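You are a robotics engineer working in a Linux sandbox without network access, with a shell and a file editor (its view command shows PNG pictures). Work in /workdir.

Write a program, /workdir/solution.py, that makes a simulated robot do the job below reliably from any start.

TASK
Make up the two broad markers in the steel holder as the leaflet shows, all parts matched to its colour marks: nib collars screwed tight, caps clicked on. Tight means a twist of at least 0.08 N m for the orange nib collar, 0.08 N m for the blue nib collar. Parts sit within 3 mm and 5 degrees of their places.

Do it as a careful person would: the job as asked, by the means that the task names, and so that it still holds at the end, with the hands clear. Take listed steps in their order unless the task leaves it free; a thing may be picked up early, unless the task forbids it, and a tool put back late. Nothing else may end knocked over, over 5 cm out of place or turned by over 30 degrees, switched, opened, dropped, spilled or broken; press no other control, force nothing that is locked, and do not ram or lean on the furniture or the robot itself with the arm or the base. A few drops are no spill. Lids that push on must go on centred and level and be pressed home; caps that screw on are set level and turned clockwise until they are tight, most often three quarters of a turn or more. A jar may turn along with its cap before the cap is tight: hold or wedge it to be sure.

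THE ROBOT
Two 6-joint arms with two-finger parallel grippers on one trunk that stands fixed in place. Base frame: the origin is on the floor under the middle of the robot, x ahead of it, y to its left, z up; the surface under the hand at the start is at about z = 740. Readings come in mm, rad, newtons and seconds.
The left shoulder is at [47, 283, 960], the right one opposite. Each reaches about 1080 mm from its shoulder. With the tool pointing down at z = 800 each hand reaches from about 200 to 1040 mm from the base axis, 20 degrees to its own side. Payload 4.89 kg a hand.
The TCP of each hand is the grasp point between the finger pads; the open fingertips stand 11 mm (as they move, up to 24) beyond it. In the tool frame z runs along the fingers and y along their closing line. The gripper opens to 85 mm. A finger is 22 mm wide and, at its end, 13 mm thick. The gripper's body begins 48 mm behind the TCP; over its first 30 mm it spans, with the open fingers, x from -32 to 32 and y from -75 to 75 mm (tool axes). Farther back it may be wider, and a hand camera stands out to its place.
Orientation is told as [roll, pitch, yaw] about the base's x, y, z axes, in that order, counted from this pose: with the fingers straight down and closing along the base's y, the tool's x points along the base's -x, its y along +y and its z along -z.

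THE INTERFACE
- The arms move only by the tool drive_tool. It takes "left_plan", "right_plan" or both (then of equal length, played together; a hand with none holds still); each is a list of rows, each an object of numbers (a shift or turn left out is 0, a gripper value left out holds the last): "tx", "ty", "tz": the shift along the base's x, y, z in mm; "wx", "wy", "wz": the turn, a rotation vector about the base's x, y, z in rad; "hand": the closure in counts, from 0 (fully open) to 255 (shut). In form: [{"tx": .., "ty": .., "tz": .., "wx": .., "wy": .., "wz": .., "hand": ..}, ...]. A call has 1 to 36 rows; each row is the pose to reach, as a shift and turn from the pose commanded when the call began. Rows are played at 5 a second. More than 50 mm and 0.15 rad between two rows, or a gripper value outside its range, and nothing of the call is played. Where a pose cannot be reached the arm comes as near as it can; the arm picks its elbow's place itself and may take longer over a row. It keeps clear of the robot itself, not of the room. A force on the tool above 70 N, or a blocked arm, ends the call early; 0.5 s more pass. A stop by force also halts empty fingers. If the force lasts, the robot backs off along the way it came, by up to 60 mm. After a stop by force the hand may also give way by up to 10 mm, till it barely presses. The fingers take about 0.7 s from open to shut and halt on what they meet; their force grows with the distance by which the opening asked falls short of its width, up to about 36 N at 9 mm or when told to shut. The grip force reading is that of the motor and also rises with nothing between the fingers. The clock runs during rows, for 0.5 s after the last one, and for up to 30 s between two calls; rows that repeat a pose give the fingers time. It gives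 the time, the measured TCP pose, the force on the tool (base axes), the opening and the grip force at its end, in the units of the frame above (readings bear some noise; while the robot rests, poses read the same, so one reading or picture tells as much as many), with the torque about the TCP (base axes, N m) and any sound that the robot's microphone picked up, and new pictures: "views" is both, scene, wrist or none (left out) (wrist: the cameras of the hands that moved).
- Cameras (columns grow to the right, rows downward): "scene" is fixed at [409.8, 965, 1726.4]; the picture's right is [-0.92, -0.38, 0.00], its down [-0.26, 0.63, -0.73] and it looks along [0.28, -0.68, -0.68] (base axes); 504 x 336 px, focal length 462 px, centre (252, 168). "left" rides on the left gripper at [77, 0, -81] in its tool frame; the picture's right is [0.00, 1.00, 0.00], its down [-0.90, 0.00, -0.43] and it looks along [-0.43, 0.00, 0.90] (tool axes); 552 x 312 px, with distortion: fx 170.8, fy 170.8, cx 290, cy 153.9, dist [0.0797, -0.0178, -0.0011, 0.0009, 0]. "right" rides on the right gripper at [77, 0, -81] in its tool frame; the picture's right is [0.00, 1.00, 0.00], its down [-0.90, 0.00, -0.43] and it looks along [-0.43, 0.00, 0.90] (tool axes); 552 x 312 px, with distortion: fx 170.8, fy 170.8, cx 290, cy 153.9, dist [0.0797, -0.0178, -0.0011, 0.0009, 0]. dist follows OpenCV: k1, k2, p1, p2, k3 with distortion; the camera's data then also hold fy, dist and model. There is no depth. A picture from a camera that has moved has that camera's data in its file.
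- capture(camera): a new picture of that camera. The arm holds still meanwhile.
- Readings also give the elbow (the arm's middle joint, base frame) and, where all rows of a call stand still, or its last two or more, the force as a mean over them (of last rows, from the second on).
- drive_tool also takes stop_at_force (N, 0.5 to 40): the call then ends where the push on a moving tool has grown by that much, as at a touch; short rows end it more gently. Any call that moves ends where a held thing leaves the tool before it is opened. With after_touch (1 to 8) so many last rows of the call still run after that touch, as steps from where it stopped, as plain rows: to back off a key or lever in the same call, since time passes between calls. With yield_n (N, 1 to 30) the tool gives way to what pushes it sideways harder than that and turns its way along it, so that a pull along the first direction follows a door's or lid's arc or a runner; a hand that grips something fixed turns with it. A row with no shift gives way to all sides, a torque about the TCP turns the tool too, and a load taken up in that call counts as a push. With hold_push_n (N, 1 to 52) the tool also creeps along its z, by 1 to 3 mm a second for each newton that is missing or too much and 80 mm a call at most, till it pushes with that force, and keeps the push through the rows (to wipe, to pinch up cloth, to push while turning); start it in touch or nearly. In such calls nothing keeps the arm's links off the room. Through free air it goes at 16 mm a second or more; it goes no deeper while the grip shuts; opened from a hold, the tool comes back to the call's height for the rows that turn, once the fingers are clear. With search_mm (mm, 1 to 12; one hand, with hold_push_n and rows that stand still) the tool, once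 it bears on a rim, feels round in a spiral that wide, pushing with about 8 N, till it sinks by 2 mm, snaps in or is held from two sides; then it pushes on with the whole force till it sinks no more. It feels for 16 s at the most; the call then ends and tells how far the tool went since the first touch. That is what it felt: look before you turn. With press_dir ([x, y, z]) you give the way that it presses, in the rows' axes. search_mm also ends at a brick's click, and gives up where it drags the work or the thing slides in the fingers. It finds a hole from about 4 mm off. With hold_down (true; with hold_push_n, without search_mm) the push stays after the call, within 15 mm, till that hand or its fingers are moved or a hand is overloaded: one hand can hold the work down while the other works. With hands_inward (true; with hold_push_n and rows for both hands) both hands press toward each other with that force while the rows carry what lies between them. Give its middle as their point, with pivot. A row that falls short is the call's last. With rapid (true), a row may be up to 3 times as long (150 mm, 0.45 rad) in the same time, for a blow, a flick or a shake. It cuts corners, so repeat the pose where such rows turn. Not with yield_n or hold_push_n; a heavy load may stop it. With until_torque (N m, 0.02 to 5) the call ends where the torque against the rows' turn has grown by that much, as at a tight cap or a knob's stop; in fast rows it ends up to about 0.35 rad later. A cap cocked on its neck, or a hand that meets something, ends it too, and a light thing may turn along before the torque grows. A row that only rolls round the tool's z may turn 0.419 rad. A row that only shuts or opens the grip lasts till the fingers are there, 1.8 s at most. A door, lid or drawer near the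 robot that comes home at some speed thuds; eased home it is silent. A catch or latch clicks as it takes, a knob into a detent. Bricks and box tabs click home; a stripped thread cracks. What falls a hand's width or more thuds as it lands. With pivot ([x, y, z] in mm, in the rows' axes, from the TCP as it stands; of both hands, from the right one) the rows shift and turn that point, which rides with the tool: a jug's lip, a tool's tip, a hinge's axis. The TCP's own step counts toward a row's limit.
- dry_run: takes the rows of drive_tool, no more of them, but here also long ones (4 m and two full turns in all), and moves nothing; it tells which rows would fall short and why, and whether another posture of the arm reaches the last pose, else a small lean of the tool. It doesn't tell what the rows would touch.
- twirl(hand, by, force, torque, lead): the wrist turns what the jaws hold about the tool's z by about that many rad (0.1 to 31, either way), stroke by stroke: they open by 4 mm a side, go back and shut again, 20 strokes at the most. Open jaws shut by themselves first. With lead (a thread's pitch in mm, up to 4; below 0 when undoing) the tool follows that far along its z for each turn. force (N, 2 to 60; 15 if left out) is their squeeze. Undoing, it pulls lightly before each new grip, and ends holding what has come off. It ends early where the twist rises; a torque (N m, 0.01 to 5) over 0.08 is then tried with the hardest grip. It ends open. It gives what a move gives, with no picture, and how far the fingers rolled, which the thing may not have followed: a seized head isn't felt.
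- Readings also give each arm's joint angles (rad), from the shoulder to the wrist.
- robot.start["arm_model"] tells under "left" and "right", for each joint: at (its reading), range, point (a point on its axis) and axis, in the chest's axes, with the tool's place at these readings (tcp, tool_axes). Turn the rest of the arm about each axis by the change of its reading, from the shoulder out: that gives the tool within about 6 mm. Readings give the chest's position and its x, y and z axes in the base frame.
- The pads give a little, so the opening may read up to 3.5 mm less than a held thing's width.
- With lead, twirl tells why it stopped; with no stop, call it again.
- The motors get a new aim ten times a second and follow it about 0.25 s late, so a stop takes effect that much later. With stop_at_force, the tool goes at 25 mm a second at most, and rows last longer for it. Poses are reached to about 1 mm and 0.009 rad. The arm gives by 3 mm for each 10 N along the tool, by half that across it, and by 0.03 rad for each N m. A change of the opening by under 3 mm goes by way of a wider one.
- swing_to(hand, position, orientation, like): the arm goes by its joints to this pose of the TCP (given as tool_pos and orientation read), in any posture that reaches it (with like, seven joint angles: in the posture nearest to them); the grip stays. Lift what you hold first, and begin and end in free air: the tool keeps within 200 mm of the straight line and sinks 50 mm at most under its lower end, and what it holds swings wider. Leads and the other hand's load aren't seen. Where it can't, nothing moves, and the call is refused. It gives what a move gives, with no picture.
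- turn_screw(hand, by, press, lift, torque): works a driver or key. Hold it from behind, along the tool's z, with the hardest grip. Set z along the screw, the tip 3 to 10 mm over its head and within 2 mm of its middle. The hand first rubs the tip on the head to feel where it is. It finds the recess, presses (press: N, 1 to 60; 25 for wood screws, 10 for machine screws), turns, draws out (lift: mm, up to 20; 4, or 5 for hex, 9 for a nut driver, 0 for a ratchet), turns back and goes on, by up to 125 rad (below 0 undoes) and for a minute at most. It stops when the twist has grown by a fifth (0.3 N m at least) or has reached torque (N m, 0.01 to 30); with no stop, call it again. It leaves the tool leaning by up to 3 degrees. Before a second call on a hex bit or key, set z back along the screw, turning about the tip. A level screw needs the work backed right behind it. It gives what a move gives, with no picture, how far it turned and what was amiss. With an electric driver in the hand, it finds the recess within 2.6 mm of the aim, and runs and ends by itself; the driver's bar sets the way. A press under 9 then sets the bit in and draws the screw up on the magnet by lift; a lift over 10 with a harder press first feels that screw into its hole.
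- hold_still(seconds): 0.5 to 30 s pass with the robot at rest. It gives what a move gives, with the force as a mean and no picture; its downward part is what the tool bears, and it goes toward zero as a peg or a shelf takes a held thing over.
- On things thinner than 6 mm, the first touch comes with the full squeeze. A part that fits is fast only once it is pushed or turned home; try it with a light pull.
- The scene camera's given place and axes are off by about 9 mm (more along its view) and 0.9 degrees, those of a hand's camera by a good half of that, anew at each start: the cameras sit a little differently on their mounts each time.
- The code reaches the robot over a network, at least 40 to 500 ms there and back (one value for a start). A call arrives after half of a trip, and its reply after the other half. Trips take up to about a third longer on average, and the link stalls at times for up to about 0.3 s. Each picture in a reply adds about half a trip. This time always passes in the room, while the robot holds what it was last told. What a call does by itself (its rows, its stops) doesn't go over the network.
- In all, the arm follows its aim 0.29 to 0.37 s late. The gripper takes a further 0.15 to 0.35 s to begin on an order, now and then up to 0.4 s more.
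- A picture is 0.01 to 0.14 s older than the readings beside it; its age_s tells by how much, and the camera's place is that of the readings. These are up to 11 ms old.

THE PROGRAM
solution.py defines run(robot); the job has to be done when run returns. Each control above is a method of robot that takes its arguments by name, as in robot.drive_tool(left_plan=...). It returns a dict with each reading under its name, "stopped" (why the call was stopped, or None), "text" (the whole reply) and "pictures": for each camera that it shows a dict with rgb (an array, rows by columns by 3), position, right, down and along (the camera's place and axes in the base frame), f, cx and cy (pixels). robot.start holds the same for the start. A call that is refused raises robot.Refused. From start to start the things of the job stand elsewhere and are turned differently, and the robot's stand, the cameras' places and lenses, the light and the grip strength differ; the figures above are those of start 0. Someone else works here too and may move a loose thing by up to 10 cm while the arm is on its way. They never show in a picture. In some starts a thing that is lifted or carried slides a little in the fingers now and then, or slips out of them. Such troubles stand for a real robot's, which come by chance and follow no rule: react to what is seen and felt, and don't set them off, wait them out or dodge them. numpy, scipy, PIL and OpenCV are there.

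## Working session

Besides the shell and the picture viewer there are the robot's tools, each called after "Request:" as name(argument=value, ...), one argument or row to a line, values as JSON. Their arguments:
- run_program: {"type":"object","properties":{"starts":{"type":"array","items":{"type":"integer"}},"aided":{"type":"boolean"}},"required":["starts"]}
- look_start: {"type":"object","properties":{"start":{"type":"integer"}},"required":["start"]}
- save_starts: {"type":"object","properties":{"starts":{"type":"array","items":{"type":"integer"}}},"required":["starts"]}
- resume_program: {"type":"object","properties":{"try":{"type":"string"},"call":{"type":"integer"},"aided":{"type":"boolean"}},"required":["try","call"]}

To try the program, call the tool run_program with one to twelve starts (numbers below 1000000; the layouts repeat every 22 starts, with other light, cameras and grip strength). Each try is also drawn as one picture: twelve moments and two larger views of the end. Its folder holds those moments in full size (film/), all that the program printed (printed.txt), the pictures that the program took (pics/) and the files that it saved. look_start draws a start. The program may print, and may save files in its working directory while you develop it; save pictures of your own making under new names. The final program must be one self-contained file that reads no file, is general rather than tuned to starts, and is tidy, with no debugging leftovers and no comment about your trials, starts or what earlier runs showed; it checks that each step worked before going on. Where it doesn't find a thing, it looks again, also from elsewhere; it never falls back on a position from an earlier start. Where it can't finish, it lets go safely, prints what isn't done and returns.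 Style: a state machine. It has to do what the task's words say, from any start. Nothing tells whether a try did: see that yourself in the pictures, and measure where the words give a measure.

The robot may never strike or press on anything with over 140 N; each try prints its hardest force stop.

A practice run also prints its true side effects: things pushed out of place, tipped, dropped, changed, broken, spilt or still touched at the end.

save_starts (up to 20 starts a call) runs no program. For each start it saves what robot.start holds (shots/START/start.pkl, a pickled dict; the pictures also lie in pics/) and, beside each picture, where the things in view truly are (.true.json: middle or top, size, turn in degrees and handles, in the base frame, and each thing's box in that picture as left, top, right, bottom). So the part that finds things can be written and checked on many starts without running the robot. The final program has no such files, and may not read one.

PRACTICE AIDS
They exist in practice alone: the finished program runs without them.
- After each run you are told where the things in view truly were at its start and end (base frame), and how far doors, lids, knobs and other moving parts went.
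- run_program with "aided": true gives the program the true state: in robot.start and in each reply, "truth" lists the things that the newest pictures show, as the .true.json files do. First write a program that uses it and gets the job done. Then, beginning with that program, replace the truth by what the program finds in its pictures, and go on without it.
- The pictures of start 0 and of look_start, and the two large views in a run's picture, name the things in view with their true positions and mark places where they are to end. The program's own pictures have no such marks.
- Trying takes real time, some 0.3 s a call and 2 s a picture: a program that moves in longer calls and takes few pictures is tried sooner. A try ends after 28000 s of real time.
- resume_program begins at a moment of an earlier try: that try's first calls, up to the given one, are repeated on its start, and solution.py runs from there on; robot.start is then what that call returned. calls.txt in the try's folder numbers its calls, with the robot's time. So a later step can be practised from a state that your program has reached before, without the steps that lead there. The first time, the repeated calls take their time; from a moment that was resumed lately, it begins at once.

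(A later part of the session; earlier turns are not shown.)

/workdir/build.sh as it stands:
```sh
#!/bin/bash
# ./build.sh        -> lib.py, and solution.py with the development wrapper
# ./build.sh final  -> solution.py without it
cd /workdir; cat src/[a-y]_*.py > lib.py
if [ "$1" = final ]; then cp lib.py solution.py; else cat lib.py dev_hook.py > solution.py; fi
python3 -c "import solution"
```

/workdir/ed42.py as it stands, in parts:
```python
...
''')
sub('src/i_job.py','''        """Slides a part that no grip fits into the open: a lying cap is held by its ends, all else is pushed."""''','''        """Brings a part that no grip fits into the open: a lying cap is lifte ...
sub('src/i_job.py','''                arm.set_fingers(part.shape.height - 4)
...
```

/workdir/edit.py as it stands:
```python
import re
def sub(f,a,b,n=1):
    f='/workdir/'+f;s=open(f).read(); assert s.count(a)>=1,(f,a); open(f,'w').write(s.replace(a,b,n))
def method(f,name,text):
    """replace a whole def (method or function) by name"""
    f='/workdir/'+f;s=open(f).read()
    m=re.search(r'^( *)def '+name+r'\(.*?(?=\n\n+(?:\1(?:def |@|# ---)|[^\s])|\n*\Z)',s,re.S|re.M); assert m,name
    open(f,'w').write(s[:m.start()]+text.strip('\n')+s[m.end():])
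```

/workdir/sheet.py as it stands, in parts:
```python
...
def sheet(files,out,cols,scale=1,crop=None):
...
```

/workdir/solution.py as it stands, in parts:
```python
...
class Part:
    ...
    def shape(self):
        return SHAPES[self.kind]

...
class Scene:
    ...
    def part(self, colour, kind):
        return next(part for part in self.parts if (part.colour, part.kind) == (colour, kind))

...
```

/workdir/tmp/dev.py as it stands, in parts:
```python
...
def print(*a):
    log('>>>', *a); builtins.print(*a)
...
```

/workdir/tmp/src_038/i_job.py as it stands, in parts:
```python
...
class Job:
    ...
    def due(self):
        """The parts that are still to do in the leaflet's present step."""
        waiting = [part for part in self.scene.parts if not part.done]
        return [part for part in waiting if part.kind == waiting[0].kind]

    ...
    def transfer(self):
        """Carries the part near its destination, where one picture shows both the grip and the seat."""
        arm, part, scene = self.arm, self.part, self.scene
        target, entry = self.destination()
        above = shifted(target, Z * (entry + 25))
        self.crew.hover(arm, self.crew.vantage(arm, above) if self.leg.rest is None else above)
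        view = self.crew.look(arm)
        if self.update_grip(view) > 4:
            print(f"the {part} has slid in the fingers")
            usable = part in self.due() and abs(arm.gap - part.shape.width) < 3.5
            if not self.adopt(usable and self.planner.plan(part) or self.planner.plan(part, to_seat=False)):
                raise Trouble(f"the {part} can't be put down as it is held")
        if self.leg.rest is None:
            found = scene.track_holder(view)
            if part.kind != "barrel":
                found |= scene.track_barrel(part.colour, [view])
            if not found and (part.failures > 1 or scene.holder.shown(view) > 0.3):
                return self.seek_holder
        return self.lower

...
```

```bash
cd /workdir && sed -n 370,560p runs/039_start178/log.txt | cut -c1-200 | grep -v "aim-pose" | head -150; ls runs/039_start178/pics | sed -n 100,125p
```

```text
      .refine orange cap 0.96 [600.2 -83.2 755.8]
      .open_end 0.23
      .open_end 0.23
[660s cpu 66] CHOOSE orange cap
      .adopt left cost 4.6 take[lean 30 az -6 yaw -6 z 773] leave[lean 60 az -120 yaw 60 z 894] SEAT
[660s cpu 68] APPROACH orange cap
    #195 drive r 2  [567.4 -70.  825.1] f [-0.6 -0.8  0.2] gap 44.1  
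    #196 drive r 16  [ 518.2 -469.7 1009.9] f [-0.1 -1.  -0.3] gap 44.1  
    #197 drive l 19  [549.4 -78.4 836.2] f [ 0.1 -0.9  0.4] gap 44.1  
    #198 drive l 1 {'views': 'wrist'} [549.4 -78.3 836.3] f [ 0.1 -0.6 -0.2] gap 44.1  pic 53
      .refine orange cap 0.88 [600.1 -83.3 755.8]
    #199 drive l 6  [584.2 -82.6 807. ] f [-0.5 -0.4  0.2] gap 44.1  
    #200 drive l 1 {'views': 'wrist'} [584.2 -82.6 807.1] f [-0.3  0.2 -0.2] gap 44.1  pic 54
      .refine orange cap 0.93 [600.1 -83.3 755.8]
      .open_end 0.23
[676s cpu 69] GRASP orange cap
    #201 drive l 1  [585.4 -82.1 805.4] f [-0.6  0.4 -0.4] gap 44.1  
    #202 drive l 8 {'stop_a': 5} [585.5 -81.4 773.6] f [ 0.1  0.5 -0.3] gap 44.1  
    #203 drive l 1  [585.4 -81.5 773.7] f [-0.5 -0.6 -0.4] gap 29.9  
[682s cpu 69] TRANSFER orange cap
    #204 drive l 5 {'stop_a': 8} [585.4 -81.4 803.5] f [-0.5  0.7 -0.6] gap 29.9  
    #205 drive l 35 {'stop_a': 8} [689.  230.4 813.3] f [-0.6  0.1  0.3] gap 29.5  
    #206 drive l 35 {'stop_a': 8} [738.2 108.3 833.2] f [ 0.5 -0.4 -1.1] gap 29.5  
    #207 drive l 11 {'stop_a': 8} [755.1  63.4 949.5] f [ 0.1 -0.4 -0.2] gap 29.5  
    #208 drive l 1 {'views': 'wrist'} [755.1  63.4 949.6] f [-0.7  0.   0.7] gap 29.5  pic 55
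      .see_grip 0.47 middle [-4.6 -0.2 23.5] pitch 59.9
      .best_fit n=12 share 0.52
      .see_grip 0.52 middle [-4.7 -0.1 23.7] pitch 59.9
      .best_fit n=22 share 0.61
      .see_grip 0.61 middle [-4.2 -0.4 23.7] pitch 57.7
      .best_fit n=143 share 0.85
      .see_grip 0.85 middle [-0.8 -0.4 23.5] pitch 44.0
      .update_grip 9.3 grip [-0.8 -0.4 23.5]
>>> the orange cap has slid in the fingers
      .adopt left cost 1.2 take[lean 28 az 59 yaw -121 z 958] leave[lean 44 az -135 yaw 45 z 897] SEAT
      .track_holder False [726.1 -25.6 784.7  -0.4]
      .track_barrel False [725.9  14.  757.4]
[721s cpu 72] LOWER orange cap
    #209 drive l 11 {'stop_a': 8} [737.   25.8 952.6] f [-0.8  1.  -0.9] gap 29.5  
    #210 drive l 6 {'stop_a': 4} [735.8  25.6 931.7] f [-0.8  0.3  0.3] gap 29.5  
    #211 drive l 1  [736.8  26.2 930.8] f [-0.6  0.5  0.2] gap 29.5  
    #212 drive l 1  [736.7  26.  931. ] f [0.  1.3 0.2] gap 29.5  
    #213 drive l 1  [738.   25.6 931.1] f [ 0.  -0.3  0.1] gap 29.5  
    #214 drive l 18 {'stop_a': 4} [738.7  24.9 928.7] f [-0.8 -0.7  1.1] gap 29.5 stopped in row 4 (left hand): touch 
    #215 drive l 5 {'hold_p': 10, 'search': 4} [737.6  24.7 913.7] f [0.5 0.5 1.7] gap 29.5 the left went: [-1.1, -0.4, -14.5] | stopped in row 5 (left hand): it sank and bears again, or is held from 
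    #216 drive l 10 {'stop_a': 4} [737.6  24.7 913.1] f [0.6 0.  0.3] gap 29.5 stopped in row 3 (left hand): touch 
>>> lower: the orange cap stopped 17 mm too high
[738s cpu 73] RECOVER orange cap
[738s cpu 73] TRANSFER orange cap
    #217 drive l 5 {'stop_a': 8} [737.7  24.2 947.3] f [ 0.2 -0.7  0. ] gap 29.5  
    #218 drive l 5 {'stop_a': 8} [766.6  54.7 952.1] f [-0.6  0.1 -0.7] gap 29.5  
    #219 drive l 1 {'views': 'wrist'} [766.6  54.6 952.1] f [-0.2 -1.  -0.4] gap 29.5  pic 56
      .see_grip 0.70 middle [-1.2 -0.3 23.8] pitch 44.0
      .best_fit n=12 share 0.70
      .see_grip 0.70 middle [-1.2 -0.3 23.8] pitch 44.0
      .best_fit n=22 share 0.83
      .see_grip 0.83 middle [-1.4 -0.4 23.6] pitch 45.6
      .update_grip 0.5 grip [-0.8 -0.3 23.5]
      .track_holder True [726.4 -26.  784.7  -0.3]
      .track_barrel False [726.1  13.6 757.4]
[745s cpu 73] LOWER orange cap
    #220 drive l 5 {'stop_a': 8} [738.3  25.9 951.8] f [ 0.4  0.1 -1. ] gap 29.5  
    #221 drive l 6 {'stop_a': 4} [738.   25.3 930.8] f [-0.8 -0.6  0.3] gap 29.5  
    #222 drive l 18 {'stop_a': 4} [737.9  25.8 928.6] f [0.  0.3 1.6] gap 29.5 stopped in row 4 (left hand): touch 
    #223 drive l 5 {'hold_p': 10, 'search': 4} [737.9  24.9 914.1] f [-0.1 -0.5  1.1] gap 29.5 the left went: [-0.1, -0.7, -14.2] | stopped in row 5 (left hand): it sank and bears again, or is held fr
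    #224 drive l 10 {'stop_a': 4} [738.  25. 914.] f [ 0.4 -1.   1.8] gap 29.5 stopped in row 3 (left hand): touch 
>>> lower: the orange cap stopped 17 mm too high
[757s cpu 74] RECOVER orange cap
      .adopt left cost 1.2 take[lean 42 az 60 yaw -121 z 915] leave[lean 44 az -150 yaw 30 z 777] rest [743. 274. 741.] ax [0. 0. 1.]
[757s cpu 75] TRANSFER orange cap
    #225 drive l 5 {'stop_a': 8} [738.8  24.7 947. ] f [-0.7 -0.5 -0.1] gap 29.5  
    #226 drive l 32 {'stop_a': 8} [756.2 282.5 801.5] f [-0.3  0.8 -0.5] gap 29.5  
    #227 drive l 1 {'views': 'wrist'} [756.2 282.5 801.6] f [-0.2  0.2  0.4] gap 29.5  pic 57
      .see_grip 0.54 middle [-2.9 -0.4 25.3] pitch 44.0
      .best_fit n=12 share 0.55
      .see_grip 0.55 middle [-2.8 -0.4 25.2] pitch 44.0
      .best_fit n=22 share 0.90
      .see_grip 0.90 middle [ 0.2 -0.4 24.1] pitch 35.5
      .update_grip 4.4 grip [ 0.2 -0.4 24.1]
>>> the orange cap has slid in the fingers
      .adopt left cost 0.9 take[lean 44 az -150 yaw 30 z 801] leave[lean 35 az -135 yaw 45 z 899] SEAT
      .track_holder True [726.4 -26.2 784.7  -0.3]
      .track_barrel True [726.9  14.5 757.4]
[780s cpu 76] LOWER orange cap
    #228 drive l 33 {'stop_a': 8} [737.9  25.4 954. ] f [-0.4  0.  -0.4] gap 29.5  
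    #229 drive l 6 {'stop_a': 4} [738.   24.8 933.2] f [0.5 0.1 0.5] gap 29.5  
    #230 drive l 1  [736.8  25.6 932. ] f [0.  0.3 0. ] gap 29.5  
    #231 drive l 1  [738.2  25.  933.2] f [-0.1 -0.6 -0.3] gap 29.5  
    #232 drive l 1  [736.5  24.5 933.3] f [-0.4  0.  -0.6] gap 29.5  
    #233 drive l 1  [737.1  25.5 934.2] f [0.5 1.  0.8] gap 29.5  
    #234 drive l 1  [737.9  24.9 933.1] f [ 0.1 -0.3 -0.2] gap 29.5  
    #235 drive l 18 {'stop_a': 4} [737.6  23.9 931. ] f [ 0.3 -0.4  1.3] gap 29.5 stopped in row 4 (left hand): touch 
    #236 drive l 5 {'hold_p': 10, 'search': 4} [737.7  24.7 930.5] f [ 0.9 -0.8  7.3] gap 29.5 the left went: [0.1, 1.0, 0.1] 
    #237 drive l 3  [738.   25.8 930.8] f [-0.5  0.   3.5] gap 29.5  
    #238 drive l 3  [737.8  25.3 930.9] f [0.8 0.2 2.7] gap 29.5  
    #239 drive l 3  [737.8  25.4 931.1] f [0.2 0.6 0.4] gap 29.5  
    #240 drive l 17 {'stop_a': 4} [737.8  25.3 931. ] f [0.1 0.3 2. ] gap 29.5 stopped in row 3 (left hand): touch 
>>> lower: the orange cap stopped 32 mm too high
[831s cpu 77] RECOVER orange cap
[831s cpu 77] TRANSFER orange cap
    #241 drive l 4 {'stop_a': 8} [738.8  24.9 950.4] f [-0.1  0.  -0.1] gap 29.5  
    #242 drive l 5 {'stop_a': 8} [766.1  51.9 953.7] f [ 0.3 -0.2 -0.3] gap 29.5  
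    #243 drive l 1 {'views': 'wrist'} [766.1  51.9 953.6] f [ 0.3  0.2 -0.1] gap 29.5  pic 58
      .see_grip 0.89 middle [ 0.9 -0.4 22.8] pitch 35.5
      .update_grip 1.5 grip [ 0.2 -0.4 24.1]
      .track_holder True [726.3 -25.9 784.7  -0.3]
      .track_barrel True [726.5  14.8 757.4]
[836s cpu 77] LOWER orange cap
    #244 drive l 5 {'stop_a': 8} [738.2  25.  954.8] f [0.  0.1 0.4] gap 29.5  
    #245 drive l 6 {'stop_a': 4} [737.5  24.9 933.5] f [-0.1  0.  -0.4] gap 29.5  
    #246 drive l 1  [737.5  24.9 933.6] f [ 0.3  0.3 -1.2] gap 29.5  
    #247 drive l 1  [736.6  25.1 933.5] f [-0.8  0.1  0.2] gap 29.5  
    #248 drive l 18 {'stop_a': 4} [736.6  25.  930.6] f [ 0.4 -0.2  1.3] gap 29.5 stopped in row 4 (left hand): touch 
    #249 drive l 5 {'hold_p': 10, 'search': 4} [736.6  25.5 930.2] f [-0.3 -0.3  6.5] gap 29.5 the left went: [0.0, 0.5, 0.1] 
    #250 drive l 3  [736.7  25.5 930.2] f [ 0.2 -0.2  4.4] gap 29.5  
    #251 drive l 3  [736.6  25.7 930.6] f [0.4 0.4 0.8] gap 29.5  
    #252 drive l 17 {'stop_a': 4} [736.6  25.6 930.6] f [-0.1 -0.7  0.3] gap 29.5 stopped in row 3 (left hand): touch 
>>> lower: the orange cap stopped 31 mm too high
[866s cpu 78] RECOVER orange cap
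      .adopt left cost 0.9 take[lean 36 az -136 yaw 45 z 930] leave[lean 35 az 180 yaw 0 z 779] rest [758. 304. 741.] ax [0. 0. 1.]
[866s cpu 79] TRANSFER orange cap
    #253 drive l 4 {'stop_a': 8} [736.2  24.7 950.2] f [ 0.9  0.4 -0.1] gap 29.5  
    #254 drive l 35 {'stop_a': 8} [690.3 230.7 808.1] f [0.2 0.3 0.6] gap 29.5  
    #255 drive l 11 {'stop_a': 8} [772.  304.2 802.2] f [-0.2 -0.9 -0.6] gap 29.5  
    #256 drive l 1 {'views': 'wrist'} [772.  304.2 802.2] f [ 0.2 -0.4  0.7] gap 29.5  pic 59
      .see_grip 0.89 middle [ 0.5 -0.6 23.3] pitch 35.5
      .update_grip 0.8 grip [ 0.2 -0.6 24.1]
[893s cpu 80] LOWER orange cap
    #257 drive l 3 {'stop_a': 8} [772.  304.2 802.2] f [-0.7 -0.3  0.5] gap 29.5  
    #258 drive l 6 {'stop_a': 4} [772.4 304.4 782. ] f [-0.1 -0.7  0.4] gap 29.5  
    #259 drive l 1  [772.3 304.4 783.4] f [-0.4 -0.2 -0.1] gap 29.5  
    #260 drive l 5 {'stop_a': 4} [772.5 304.5 781.1] f [-0.4  0.1  0.6] gap 29.5 stopped in row 4 (left hand): touch 
[899s cpu 80] RELEASE orange cap
    #261 drive l 1  [773.  305.7 780.9] f [ 0.6 -0.7 -0.4] gap 44.4  
[901s cpu 80] CHOOSE orange cap
[901s cpu 80] EXAMINE blue cap
    #262 drive l 5  [772.7 305.5 817.8] f [ 0.2  0.  -0.1] gap 44.4  
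    #263 drive l 11  [917.  171.9 854.1] f [ 0.3 -0.3 -0.5] gap 44.4  
    #264 drive l 1 {'views': 'wrist'} [917.  171.9 854. ] f [-0.5 -0.4  0.3] gap 44.4  pic 60
      .refine blue cap 0.92 [885.4 171.6 767.2]
      .open_end 0.29
      .open_end 0.29
[906s cpu 81] CHOOSE blue cap
      .adopt left cost 1.2 take[lean 0 az 0 yaw -1 z 780] leave[lean 0 az 0 yaw -0 z 893] SEAT
[906s cpu 82] APPROACH blue cap
    #265 drive l 5  [885.4 172.2 850.5] f [ 0.1 -0.3  0.2] gap 44.4  
    #266 drive l 1 {'views': 'wrist'} [885.4 172.2 850.4] f [ 0.  -0.2 -0.5] gap 44.4  pic 61
      .refine blue cap 0.87 [885.  171.  767.2]
    #267 drive l 4  [885.1 171.8 818.1] f [-0.2 -0.1 -0.1] gap 44.4  
    #268 drive l 1 {'views': 'wrist'} [885.1 171.8 818.2] f [-0.3  1.3 -0.3] gap 44.4  pic 62
229_right.png
231_right.json
231_right.png
233_right.json
233_right.png
237_left.json
237_left.png
239_left.json
239_left.png
249_left.json
249_left.png
260_left.json
260_left.png
269_left.json
269_left.png
286_left.json
286_left.png
301_left.json
301_left.png
309_left.json
309_left.png
311_left.json
311_left.png
313_left.json
313_left.png
318_left.json
```

```bash
cd /workdir && ls runs/039_start178/pics/*.png | sed -n 56,66p; python3 - <<'E'
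import glob,sheet
fs=sorted(glob.glob('runs/039_start178/pics/*.png'))
print(len(fs))
for i,f in enumerate(fs): 
    if 52<=i<=66: print(i,f)
E
```

```text
runs/039_start178/pics/260_left.png
runs/039_start178/pics/269_left.png
runs/039_start178/pics/286_left.png
runs/039_start178/pics/301_left.png
runs/039_start178/pics/309_left.png
runs/039_start178/pics/311_left.png
runs/039_start178/pics/313_left.png
runs/039_start178/pics/318_left.png
runs/039_start178/pics/330_left.png
runs/039_start178/pics/333_right.png
runs/039_start178/pics/337_left.png
76
52 runs/039_start178/pics/237_left.png
53 runs/039_start178/pics/239_left.png
54 runs/039_start178/pics/249_left.png
55 runs/039_start178/pics/260_left.png
56 runs/039_start178/pics/269_left.png
57 runs/039_start178/pics/286_left.png
58 runs/039_start178/pics/301_left.png
59 runs/039_start178/pics/309_left.png
60 runs/039_start178/pics/311_left.png
61 runs/039_start178/pics/313_left.png
62 runs/039_start178/pics/318_left.png
63 runs/039_start178/pics/330_left.png
64 runs/039_start178/pics/333_right.png
65 runs/039_start178/pics/337_left.png
66 runs/039_start178/pics/339_left.png
```

```bash
cd /workdir && python3 - <<'E'
import glob,sheet
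fs=sorted(glob.glob('runs/039_start178/pics/*.png'))
sheet.sheet(fs[52:60],'tmp/s178.png',4,2.0,crop=(170,60,410,300))
E
```

```text
(no output)
```

View /workdir/tmp/s178.png

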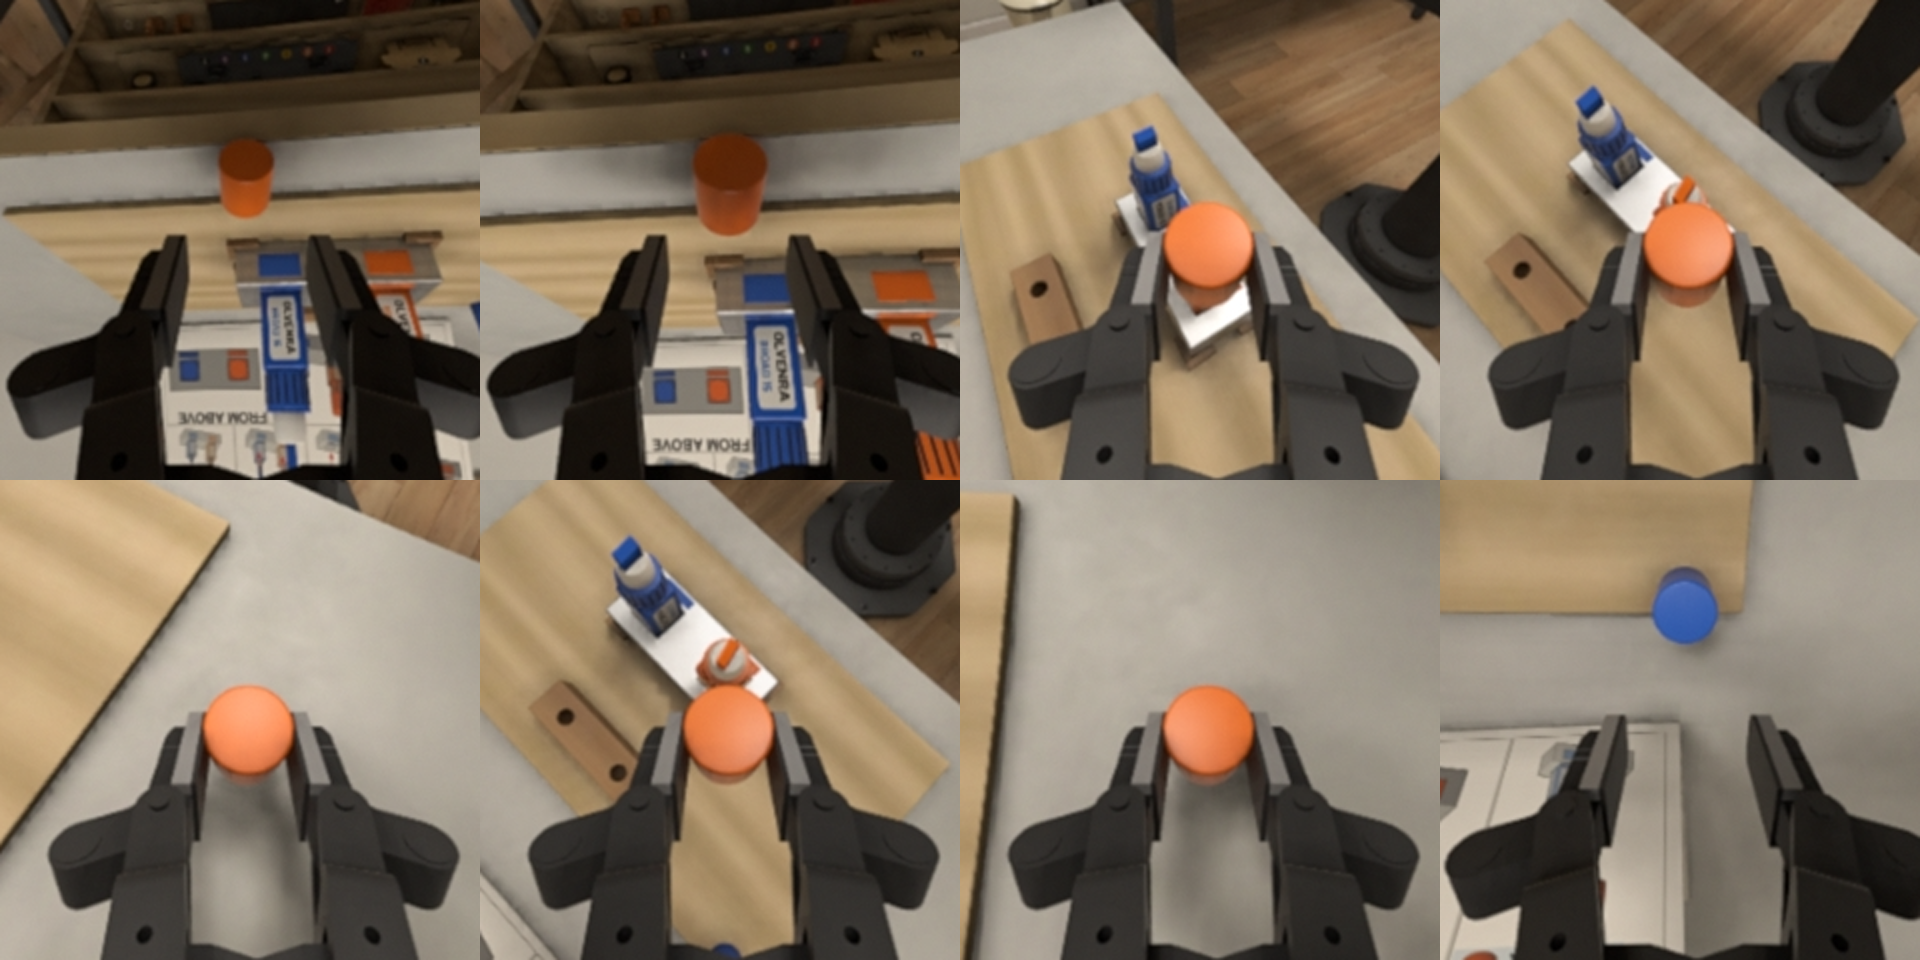

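```bash
cd /workdir && cp -r src tmp/src_039 && python3 - <<'E'
from edit import sub
sub('src/i_job.py',"usable = part in self.due() and abs(arm.gap - part.shape.width) < 3.5","usable = part in self.due() and part.failures < 2 and abs(arm.gap - part.shape.width) < 3.5")
E
./build.sh final && awk 'length>120' solution.py | wc -l && python3 -m pyflakes solution.py 2>&1 | head; python3 -c "import solution; print('ok')"; cp solution.py tmp/sol_040.py; wc solution.py; grep -n "open(\|pickle\|truth\|print(" solution.py
```

```text
0
python3.13: No module named pyflakes
ok
  2051  12466 104736 solution.py
735:                    print(f"the {part} is no longer where it was")
1616:                print(f"{state.__name__}: {trouble}")
1620:        print("not done: " + ", ".join(undone) if undone else "both markers are made up")
1636:        print("the holder is nowhere to be seen")
1675:            print(f"the {part} is nowhere to be seen")
1865:            print(f"the {part} has slid in the fingers")
```

Request:
run_program(
  starts=[187,188,189,190,191,192,193,194,195,196,197,198],
)

```text
start 187: the program ran to its end; ended at 774 s after 236 calls; force stops 0; side effects: none; picture: runs/040_start187/film.png
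truly, at the start (base frame, mm): orange marker barrel middle [929.0, 147.0, 785.0], turned 9.0 degrees; orange ink cartridge middle [841.0, -7.0, 798.0], turned -90.0 degrees; blue marker barrel middle [640.0, 107.0, 793.0], turned -107.0 degrees; blue ink cartridge middle [841.0, 57.0, 798.0], turned -90.0 degrees; orange nib collar middle [805.0, 247.0, 775.0], turned 6.0 degrees; orange broad marker cap middle [889.0, 13.0, 766.0], turned 179.0 degrees; blue nib collar middle [784.0, -110.0, 775.0], turned -115.0 degrees; blue broad marker cap middle [854.0, -160.0, 766.0], turned 158.0 degrees; steel marker holder middle [726.0, 25.0, 766.0], turned -90.0 degrees; marker project board middle [766.0, 25.0, 757.0], turned -90.0 degrees
truly, at the end (base frame, mm): orange marker barrel middle [726.0, 65.0, 801.0], turned -2.0 degrees; blue marker barrel middle [726.0, -15.0, 801.0], turned 178.0 degrees; orange nib collar middle [726.0, 65.0, 863.0], turned 13.0 degrees; orange broad marker cap middle [726.0, 65.0, 879.0], turned -165.0 degrees; blue nib collar middle [726.0, -15.0, 863.0], turned -137.0 degrees; blue broad marker cap middle [726.0, -15.0, 879.0], turned 141.0 degrees
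the blue barrel has slid in the fingers
both markers are made up

start 188: the program ran to its end; ended at 889 s after 283 calls; force stops 0; side effects: none; picture: runs/040_start188/film.png
truly, at the start (base frame, mm): orange marker barrel middle [766.0, 217.0, 793.0], turned 11.0 degrees; orange ink cartridge middle [841.0, 43.0, 798.0], turned -90.0 degrees; blue marker barrel middle [771.0, 282.0, 793.0], turned 17.0 degrees; blue ink cartridge middle [841.0, 107.0, 798.0], turned -90.0 degrees; orange nib collar middle [718.0, 394.0, 767.0], turned 23.0 degrees; orange broad marker cap middle [667.0, 52.0, 766.0], turned 87.0 degrees; blue nib collar middle [789.0, 37.0, 775.0], turned -178.0 degrees; blue broad marker cap middle [801.0, 115.0, 766.0], turned -87.0 degrees; steel marker holder middle [726.0, 75.0, 766.0], turned -90.0 degrees; marker project board middle [766.0, 75.0, 757.0], turned -90.0 degrees
truly, at the end (base frame, mm): orange marker barrel middle [726.0, 115.0, 801.0], turned 90.0 degrees; blue marker barrel middle [725.0, 36.0, 801.0], turned 88.0 degrees; orange nib collar middle [726.0, 115.0, 863.0], turned 15.0 degrees; orange broad marker cap middle [726.0, 115.0, 879.0], turned 94.0 degrees; blue nib collar middle [725.0, 36.0, 863.0], turned 177.0 degrees; blue broad marker cap middle [725.0, 36.0, 879.0], turned 95.0 degrees
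transfer: the orange barrel left the fingers
both markers are made up

start 189: the program ran to its end; ended at 868 s after 257 calls; force stops 0; side effects: none; picture: runs/040_start189/film.png
truly, at the start (base frame, mm): orange marker barrel middle [879.0, -283.0, 756.0], turned 179.0 degrees; orange ink cartridge middle [891.0, -7.0, 798.0], turned -90.0 degrees; blue marker barrel middle [715.0, 205.0, 793.0], turned -64.0 degrees; blue ink cartridge middle [891.0, 57.0, 798.0], turned -90.0 degrees; orange nib collar middle [917.0, 116.0, 775.0], turned -102.0 degrees; orange broad marker cap middle [973.0, -15.0, 758.0], turned 42.0 degrees; blue nib collar middle [866.0, -86.0, 775.0], turned -78.0 degrees; blue broad marker cap middle [915.0, 278.0, 755.0], turned 3.0 degrees; steel marker holder middle [776.0, 25.0, 766.0], turned -90.0 degrees; marker project board middle [816.0, 25.0, 757.0], turned -90.0 degrees
truly, at the end (base frame, mm): orange marker barrel middle [777.0, 65.0, 801.0], turned -91.0 degrees; blue marker barrel middle [776.0, -15.0, 801.0], turned 179.0 degrees; orange nib collar middle [777.0, 65.0, 863.0], turned -135.0 degrees; orange broad marker cap middle [777.0, 65.0, 879.0], turned 15.0 degrees; blue nib collar middle [776.0, -15.0, 863.0], turned -91.0 degrees; blue broad marker cap middle [776.0, -15.0, 879.0], turned -43.0 degrees
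both markers are made up

start 190: the program ran to its end; ended at 782 s after 233 calls; force stops 0; side effects: none; picture: runs/040_start190/film.png
truly, at the start (base frame, mm): orange marker barrel middle [610.0, -100.0, 785.0], turned -126.0 degrees; orange ink cartridge middle [841.0, -57.0, 798.0], turned -90.0 degrees; blue marker barrel middle [830.0, 82.0, 793.0], turned 76.0 degrees; blue ink cartridge middle [841.0, 7.0, 798.0], turned -90.0 degrees; orange nib collar middle [660.0, 182.0, 775.0], turned -92.0 degrees; orange broad marker cap middle [761.0, -178.0, 766.0], turned -74.0 degrees; blue nib collar middle [932.0, 48.0, 767.0], turned 77.0 degrees; blue broad marker cap middle [772.0, 114.0, 766.0], turned 113.0 degrees; steel marker holder middle [726.0, -25.0, 766.0], turned -90.0 degrees; marker project board middle [766.0, -25.0, 757.0], turned -90.0 degrees
truly, at the end (base frame, mm): orange marker barrel middle [727.0, 15.0, 801.0], turned -92.0 degrees; blue marker barrel middle [726.0, -66.0, 801.0], turned 89.0 degrees; orange nib collar middle [727.0, 15.0, 863.0], turned -90.0 degrees; orange broad marker cap middle [727.0, 15.0, 879.0], turned -79.0 degrees; blue nib collar middle [726.0, -66.0, 863.0], turned 88.0 degrees; blue broad marker cap middle [726.0, -66.0, 879.0], turned 124.0 degrees
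both markers are made up

start 191: the program ran to its end; ended at 726 s after 235 calls; force stops 0; side effects: none; picture: runs/040_start191/film.png
truly, at the start (base frame, mm): orange marker barrel middle [798.0, 38.0, 793.0], turned -109.0 degrees; orange ink cartridge middle [841.0, 43.0, 798.0], turned -90.0 degrees; blue marker barrel middle [675.0, 248.0, 793.0], turned -108.0 degrees; blue ink cartridge middle [841.0, 107.0, 798.0], turned -90.0 degrees; orange nib collar middle [609.0, 122.0, 767.0], turned 103.0 degrees; orange broad marker cap middle [795.0, -37.0, 766.0], turned -80.0 degrees; blue nib collar middle [724.0, -60.0, 775.0], turned -28.0 degrees; blue broad marker cap middle [725.0, 366.0, 758.0], turned 70.0 degrees; steel marker holder middle [726.0, 75.0, 766.0], turned -90.0 degrees; marker project board middle [766.0, 75.0, 757.0], turned -90.0 degrees
truly, at the end (base frame, mm): orange marker barrel middle [727.0, 114.0, 801.0], turned -90.0 degrees; blue marker barrel middle [726.0, 35.0, 801.0], turned 178.0 degrees; orange nib collar middle [727.0, 114.0, 863.0], turned 119.0 degrees; orange broad marker cap middle [727.0, 114.0, 879.0], turned -70.0 degrees; blue nib collar middle [726.0, 35.0, 863.0], turned 5.0 degrees; blue broad marker cap middle [726.0, 35.0, 879.0], turned 58.0 degrees
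both markers are made up

start 192: the program ran to its end; ended at 895 s after 259 calls; force stops 0; side effects: none; picture: runs/040_start192/film.png
truly, at the start (base frame, mm): orange marker barrel middle [655.0, -197.0, 793.0], turned -2.0 degrees; orange ink cartridge middle [841.0, -7.0, 798.0], turned -90.0 degrees; blue marker barrel middle [942.0, 49.0, 756.0], turned 128.0 degrees; blue ink cartridge middle [841.0, 57.0, 798.0], turned -90.0 degrees; orange nib collar middle [723.0, 237.0, 775.0], turned 5.0 degrees; orange broad marker cap middle [653.0, 174.0, 766.0], turned 121.0 degrees; blue nib collar middle [612.0, 111.0, 767.0], turned 7.0 degrees; blue broad marker cap middle [852.0, 114.0, 766.0], turned 149.0 degrees; steel marker holder middle [726.0, 25.0, 766.0], turned -90.0 degrees
truly, at the end (base frame, mm): orange marker barrel middle [726.0, 65.0, 801.0], turned -1.0 degrees; blue marker barrel middle [725.0, -15.0, 801.0], turned 89.0 degrees; orange nib collar middle [726.0, 65.0, 863.0], turned 14.0 degrees; orange broad marker cap middle [726.0, 65.0, 879.0], turned 138.0 degrees; blue nib collar middle [725.0, -15.0, 863.0], turned 13.0 degrees; blue broad marker cap middle [725.0, -15.0, 879.0], turned -125.0 degrees
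both markers are made up

start 193: the program ran to its end; ended at 734 s after 239 calls; force stops 0; side effects: none; picture: runs/040_start193/film.png
truly, at the start (base frame, mm): orange marker barrel middle [973.0, 239.0, 785.0], turned 22.0 degrees; orange ink cartridge middle [891.0, 93.0, 798.0], turned -90.0 degrees; blue marker barrel middle [708.0, 211.0, 793.0], turned -13.0 degrees; blue ink cartridge middle [891.0, 157.0, 798.0], turned -90.0 degrees; orange nib collar middle [939.0, 301.0, 775.0], turned 105.0 degrees; orange broad marker cap middle [690.0, 144.0, 766.0], turned 29.0 degrees; blue nib collar middle [660.0, -17.0, 767.0], turned 93.0 degrees; blue broad marker cap middle [822.0, -80.0, 766.0], turned 116.0 degrees; steel marker holder middle [776.0, 125.0, 766.0], turned -90.0 degrees; marker project board middle [816.0, 125.0, 757.0], turned -90.0 degrees
truly, at the end (base frame, mm): orange marker barrel middle [776.0, 164.0, 801.0], turned 0.0 degrees; blue marker barrel middle [776.0, 84.0, 801.0], turned -91.0 degrees; orange nib collar middle [776.0, 164.0, 863.0], turned 105.0 degrees; orange broad marker cap middle [776.0, 164.0, 879.0], turned 64.0 degrees; blue nib collar middle [776.0, 84.0, 863.0], turned 95.0 degrees; blue broad marker cap middle [776.0, 84.0, 879.0], turned 142.0 degrees
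both markers are made up

start 194: the program ran to its end; ended at 782 s after 235 calls; force stops 0; side effects: none; picture: runs/040_start194/film.png
truly, at the start (base frame, mm): orange marker barrel middle [892.0, 101.0, 793.0], turned -54.0 degrees; orange ink cartridge middle [841.0, 43.0, 798.0], turned -90.0 degrees; blue marker barrel middle [752.0, 197.0, 793.0], turned -107.0 degrees; blue ink cartridge middle [841.0, 107.0, 798.0], turned -90.0 degrees; orange nib collar middle [652.0, -21.0, 775.0], turned -1.0 degrees; orange broad marker cap middle [850.0, -15.0, 766.0], turned 178.0 degrees; blue nib collar middle [747.0, -151.0, 775.0], turned 95.0 degrees; blue broad marker cap middle [676.0, 304.0, 766.0], turned 64.0 degrees; steel marker holder middle [726.0, 75.0, 766.0], turned -90.0 degrees; marker project board middle [766.0, 75.0, 757.0], turned -90.0 degrees
truly, at the end (base frame, mm): orange marker barrel middle [726.0, 114.0, 801.0], turned -90.0 degrees; blue marker barrel middle [726.0, 34.0, 801.0], turned 89.0 degrees; orange nib collar middle [726.0, 114.0, 863.0], turned 21.0 degrees; orange broad marker cap middle [726.0, 114.0, 879.0], turned 106.0 degrees; blue nib collar middle [726.0, 34.0, 863.0], turned 88.0 degrees; blue broad marker cap middle [726.0, 34.0, 879.0], turned 60.0 degrees
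both markers are made up

start 195: the program ran to its end; ended at 875 s after 242 calls; force stops 0; side effects: none; picture: runs/040_start195/film.png
truly, at the start (base frame, mm): orange marker barrel middle [833.0, -293.0, 793.0], turned 42.0 degrees; orange ink cartridge middle [841.0, -107.0, 798.0], turned -90.0 degrees; blue marker barrel middle [659.0, -153.0, 793.0], turned 167.0 degrees; blue ink cartridge middle [841.0, -43.0, 798.0], turned -90.0 degrees; orange nib collar middle [832.0, 150.0, 775.0], turned -32.0 degrees; orange broad marker cap middle [620.0, 6.0, 758.0], turned 14.0 degrees; blue nib collar middle [881.0, -59.0, 775.0], turned -62.0 degrees; blue broad marker cap middle [614.0, -65.0, 755.0], turned -93.0 degrees; steel marker holder middle [726.0, -75.0, 766.0], turned -90.0 degrees; marker project board middle [766.0, -75.0, 757.0], turned -90.0 degrees
truly, at the end (base frame, mm): orange marker barrel middle [727.0, -35.0, 801.0], turned -2.0 degrees; blue marker barrel middle [725.0, -115.0, 801.0], turned 89.0 degrees; blue ink cartridge middle [726.0, -115.0, 808.0], turned -71.0 degrees; orange nib collar middle [727.0, -35.0, 863.0], turned -20.0 degrees; orange broad marker cap middle [727.0, -35.0, 879.0], turned 10.0 degrees; blue nib collar middle [725.0, -115.0, 863.0], turned -61.0 degrees; blue broad marker cap middle [725.0, -115.0, 879.0], turned 154.0 degrees
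both markers are made up

start 196: the program ran to its end; ended at 832 s after 246 calls; force stops 0; side effects: none; picture: runs/040_start196/film.png
truly, at the start (base frame, mm): orange marker barrel middle [917.0, -104.0, 785.0], turned 90.0 degrees; orange ink cartridge middle [841.0, 43.0, 798.0], turned -90.0 degrees; blue marker barrel middle [647.0, 233.0, 793.0], turned -73.0 degrees; blue ink cartridge middle [841.0, 107.0, 798.0], turned -90.0 degrees; orange nib collar middle [700.0, 203.0, 775.0], turned 34.0 degrees; orange broad marker cap middle [673.0, -82.0, 766.0], turned 25.0 degrees; blue nib collar middle [615.0, -79.0, 767.0], turned 153.0 degrees; blue broad marker cap middle [824.0, -36.0, 766.0], turned -75.0 degrees; steel marker holder middle [726.0, 75.0, 766.0], turned -90.0 degrees; marker project board middle [766.0, 75.0, 757.0], turned -90.0 degrees
truly, at the end (base frame, mm): orange marker barrel middle [726.0, 115.0, 801.0], turned 89.0 degrees; blue marker barrel middle [725.0, 34.0, 801.0], turned -2.0 degrees; orange nib collar middle [726.0, 115.0, 863.0], turned 58.0 degrees; orange broad marker cap middle [726.0, 115.0, 879.0], turned 58.0 degrees; blue nib collar middle [725.0, 34.0, 863.0], turned 149.0 degrees; blue broad marker cap middle [725.0, 34.0, 879.0], turned -99.0 degrees
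both markers are made up

start 197: the program ran to its end; ended at 858 s after 261 calls; force stops 0; side effects: none; picture: runs/040_start197/film.png
truly, at the start (base frame, mm): orange marker barrel middle [717.0, -183.0, 793.0], turned -166.0 degrees; orange ink cartridge middle [841.0, -57.0, 798.0], turned -90.0 degrees; blue marker barrel middle [923.0, 55.0, 785.0], turned 19.0 degrees; blue ink cartridge middle [841.0, 7.0, 798.0], turned -90.0 degrees; orange nib collar middle [695.0, 186.0, 775.0], turned -115.0 degrees; orange broad marker cap middle [922.0, -79.0, 758.0], turned 25.0 degrees; blue nib collar middle [646.0, -84.0, 775.0], turned 176.0 degrees; blue broad marker cap middle [809.0, 180.0, 766.0], turned 53.0 degrees; steel marker holder middle [726.0, -25.0, 766.0], turned -90.0 degrees; marker project board middle [766.0, -25.0, 757.0], turned -90.0 degrees
truly, at the end (base frame, mm): orange marker barrel middle [727.0, 15.0, 801.0], turned 180.0 degrees; blue marker barrel middle [725.0, -65.0, 801.0], turned -1.0 degrees; orange nib collar middle [727.0, 15.0, 863.0], turned -106.0 degrees; orange broad marker cap middle [727.0, 15.0, 879.0], turned -4.0 degrees; blue nib collar middle [725.0, -65.0, 863.0], turned 154.0 degrees; blue broad marker cap middle [725.0, -65.0, 879.0], turned 59.0 degrees
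the orange cap is no longer where it was
both markers are made up

start 198: the program ran to its end; ended at 892 s after 263 calls; force stops 0; side effects: none; picture: runs/040_start198/film.png
truly, at the start (base frame, mm): orange marker barrel middle [719.0, -227.0, 756.0], turned 170.0 degrees; orange ink cartridge middle [841.0, 43.0, 798.0], turned -90.0 degrees; blue marker barrel middle [781.0, -117.0, 793.0], turned -15.0 degrees; blue ink cartridge middle [841.0, 107.0, 798.0], turned -90.0 degrees; orange nib collar middle [664.0, 360.0, 767.0], turned 64.0 degrees; orange broad marker cap middle [795.0, 115.0, 766.0], turned 117.0 degrees; blue nib collar middle [918.0, -33.0, 767.0], turned -174.0 degrees; blue broad marker cap middle [612.0, 207.0, 758.0], turned 75.0 degrees; steel marker holder middle [726.0, 75.0, 766.0], turned -90.0 degrees; marker project board middle [766.0, 75.0, 757.0], turned -90.0 degrees
truly, at the end (base frame, mm): orange marker barrel middle [726.0, 115.0, 801.0], turned -91.0 degrees; blue marker barrel middle [726.0, 34.0, 801.0], turned 89.0 degrees; orange nib collar middle [726.0, 115.0, 863.0], turned 56.0 degrees; orange broad marker cap middle [726.0, 115.0, 879.0], turned -77.0 degrees; blue nib collar middle [726.0, 34.0, 863.0], turned -178.0 degrees; blue broad marker cap middle [726.0, 34.0, 879.0], turned 79.0 degrees
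the blue collar is no longer where it was
both markers are made up
```

View /workdir/runs/040_start188/film.png

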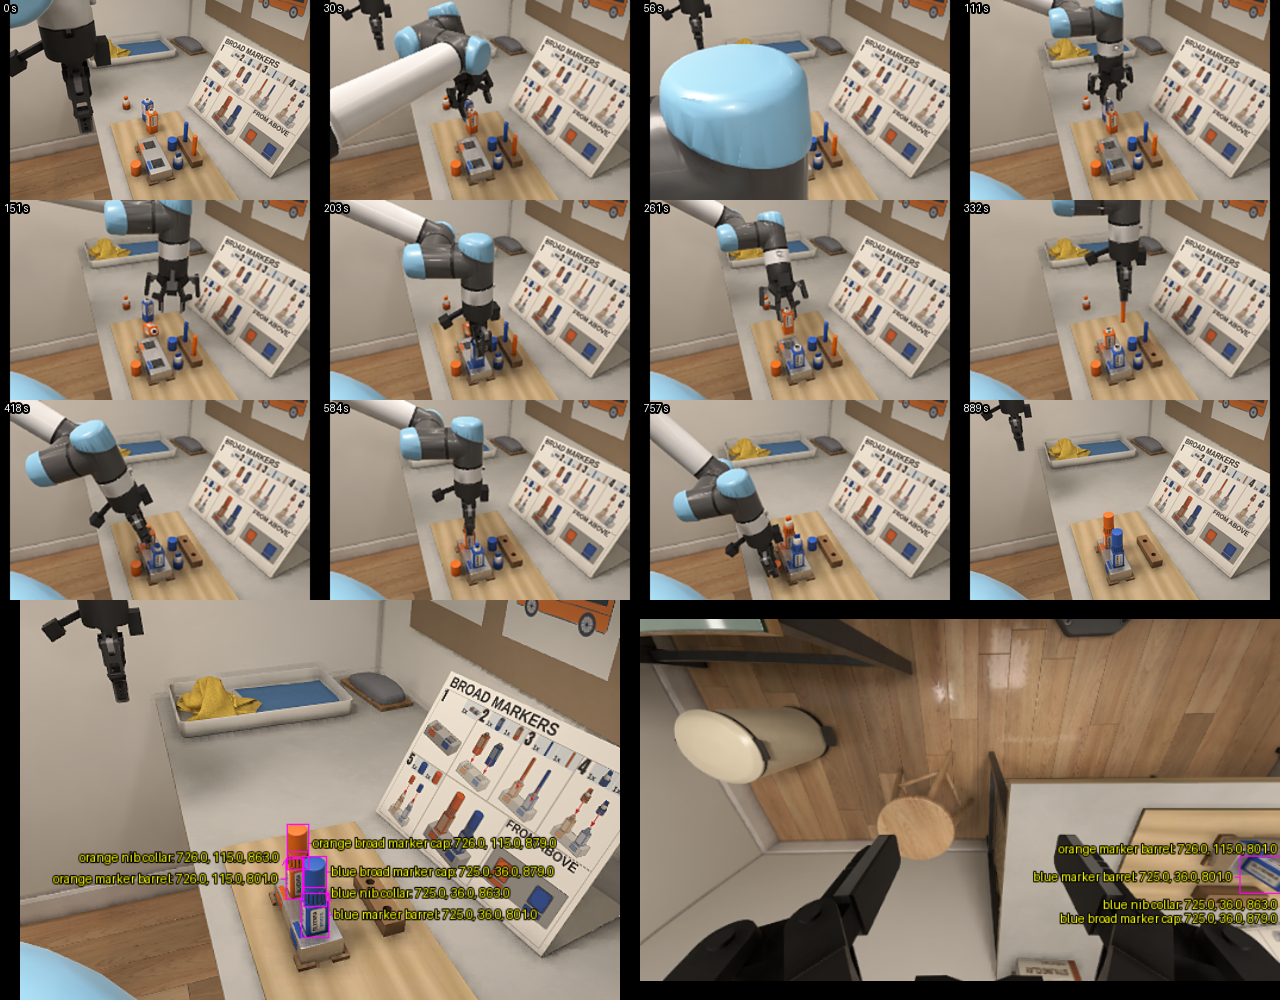

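```bash
cd /workdir && cmp solution.py tmp/sol_040.py && echo same; ls runs/040_start188 runs/040_start188/film; for s in $(seq 187 198); do echo -n "$s: "; grep -ci "snap" runs/040_start$s/calls.txt; done; grep -i "twirl" runs/040_start188/calls.txt | cut -c1-250
```

```text
same
runs/040_start188:
calls.txt
film
film.png
pics
printed.txt
solution.py

runs/040_start188/film:
00_0s.png
01_30s.png
02_56s.png
03_111s.png
04_151s.png
05_203s.png
06_261s.png
07_332s.png
08_418s.png
09_584s.png
10_757s.png
11_889s.png
187: 0
188: 0
189: 0
190: 0
191: 0
192: 0
193: 0
194: 0
195: 0
196: 0
197: 0
198: 0
185 583.6 s twirl
218 717.8 s twirl
```

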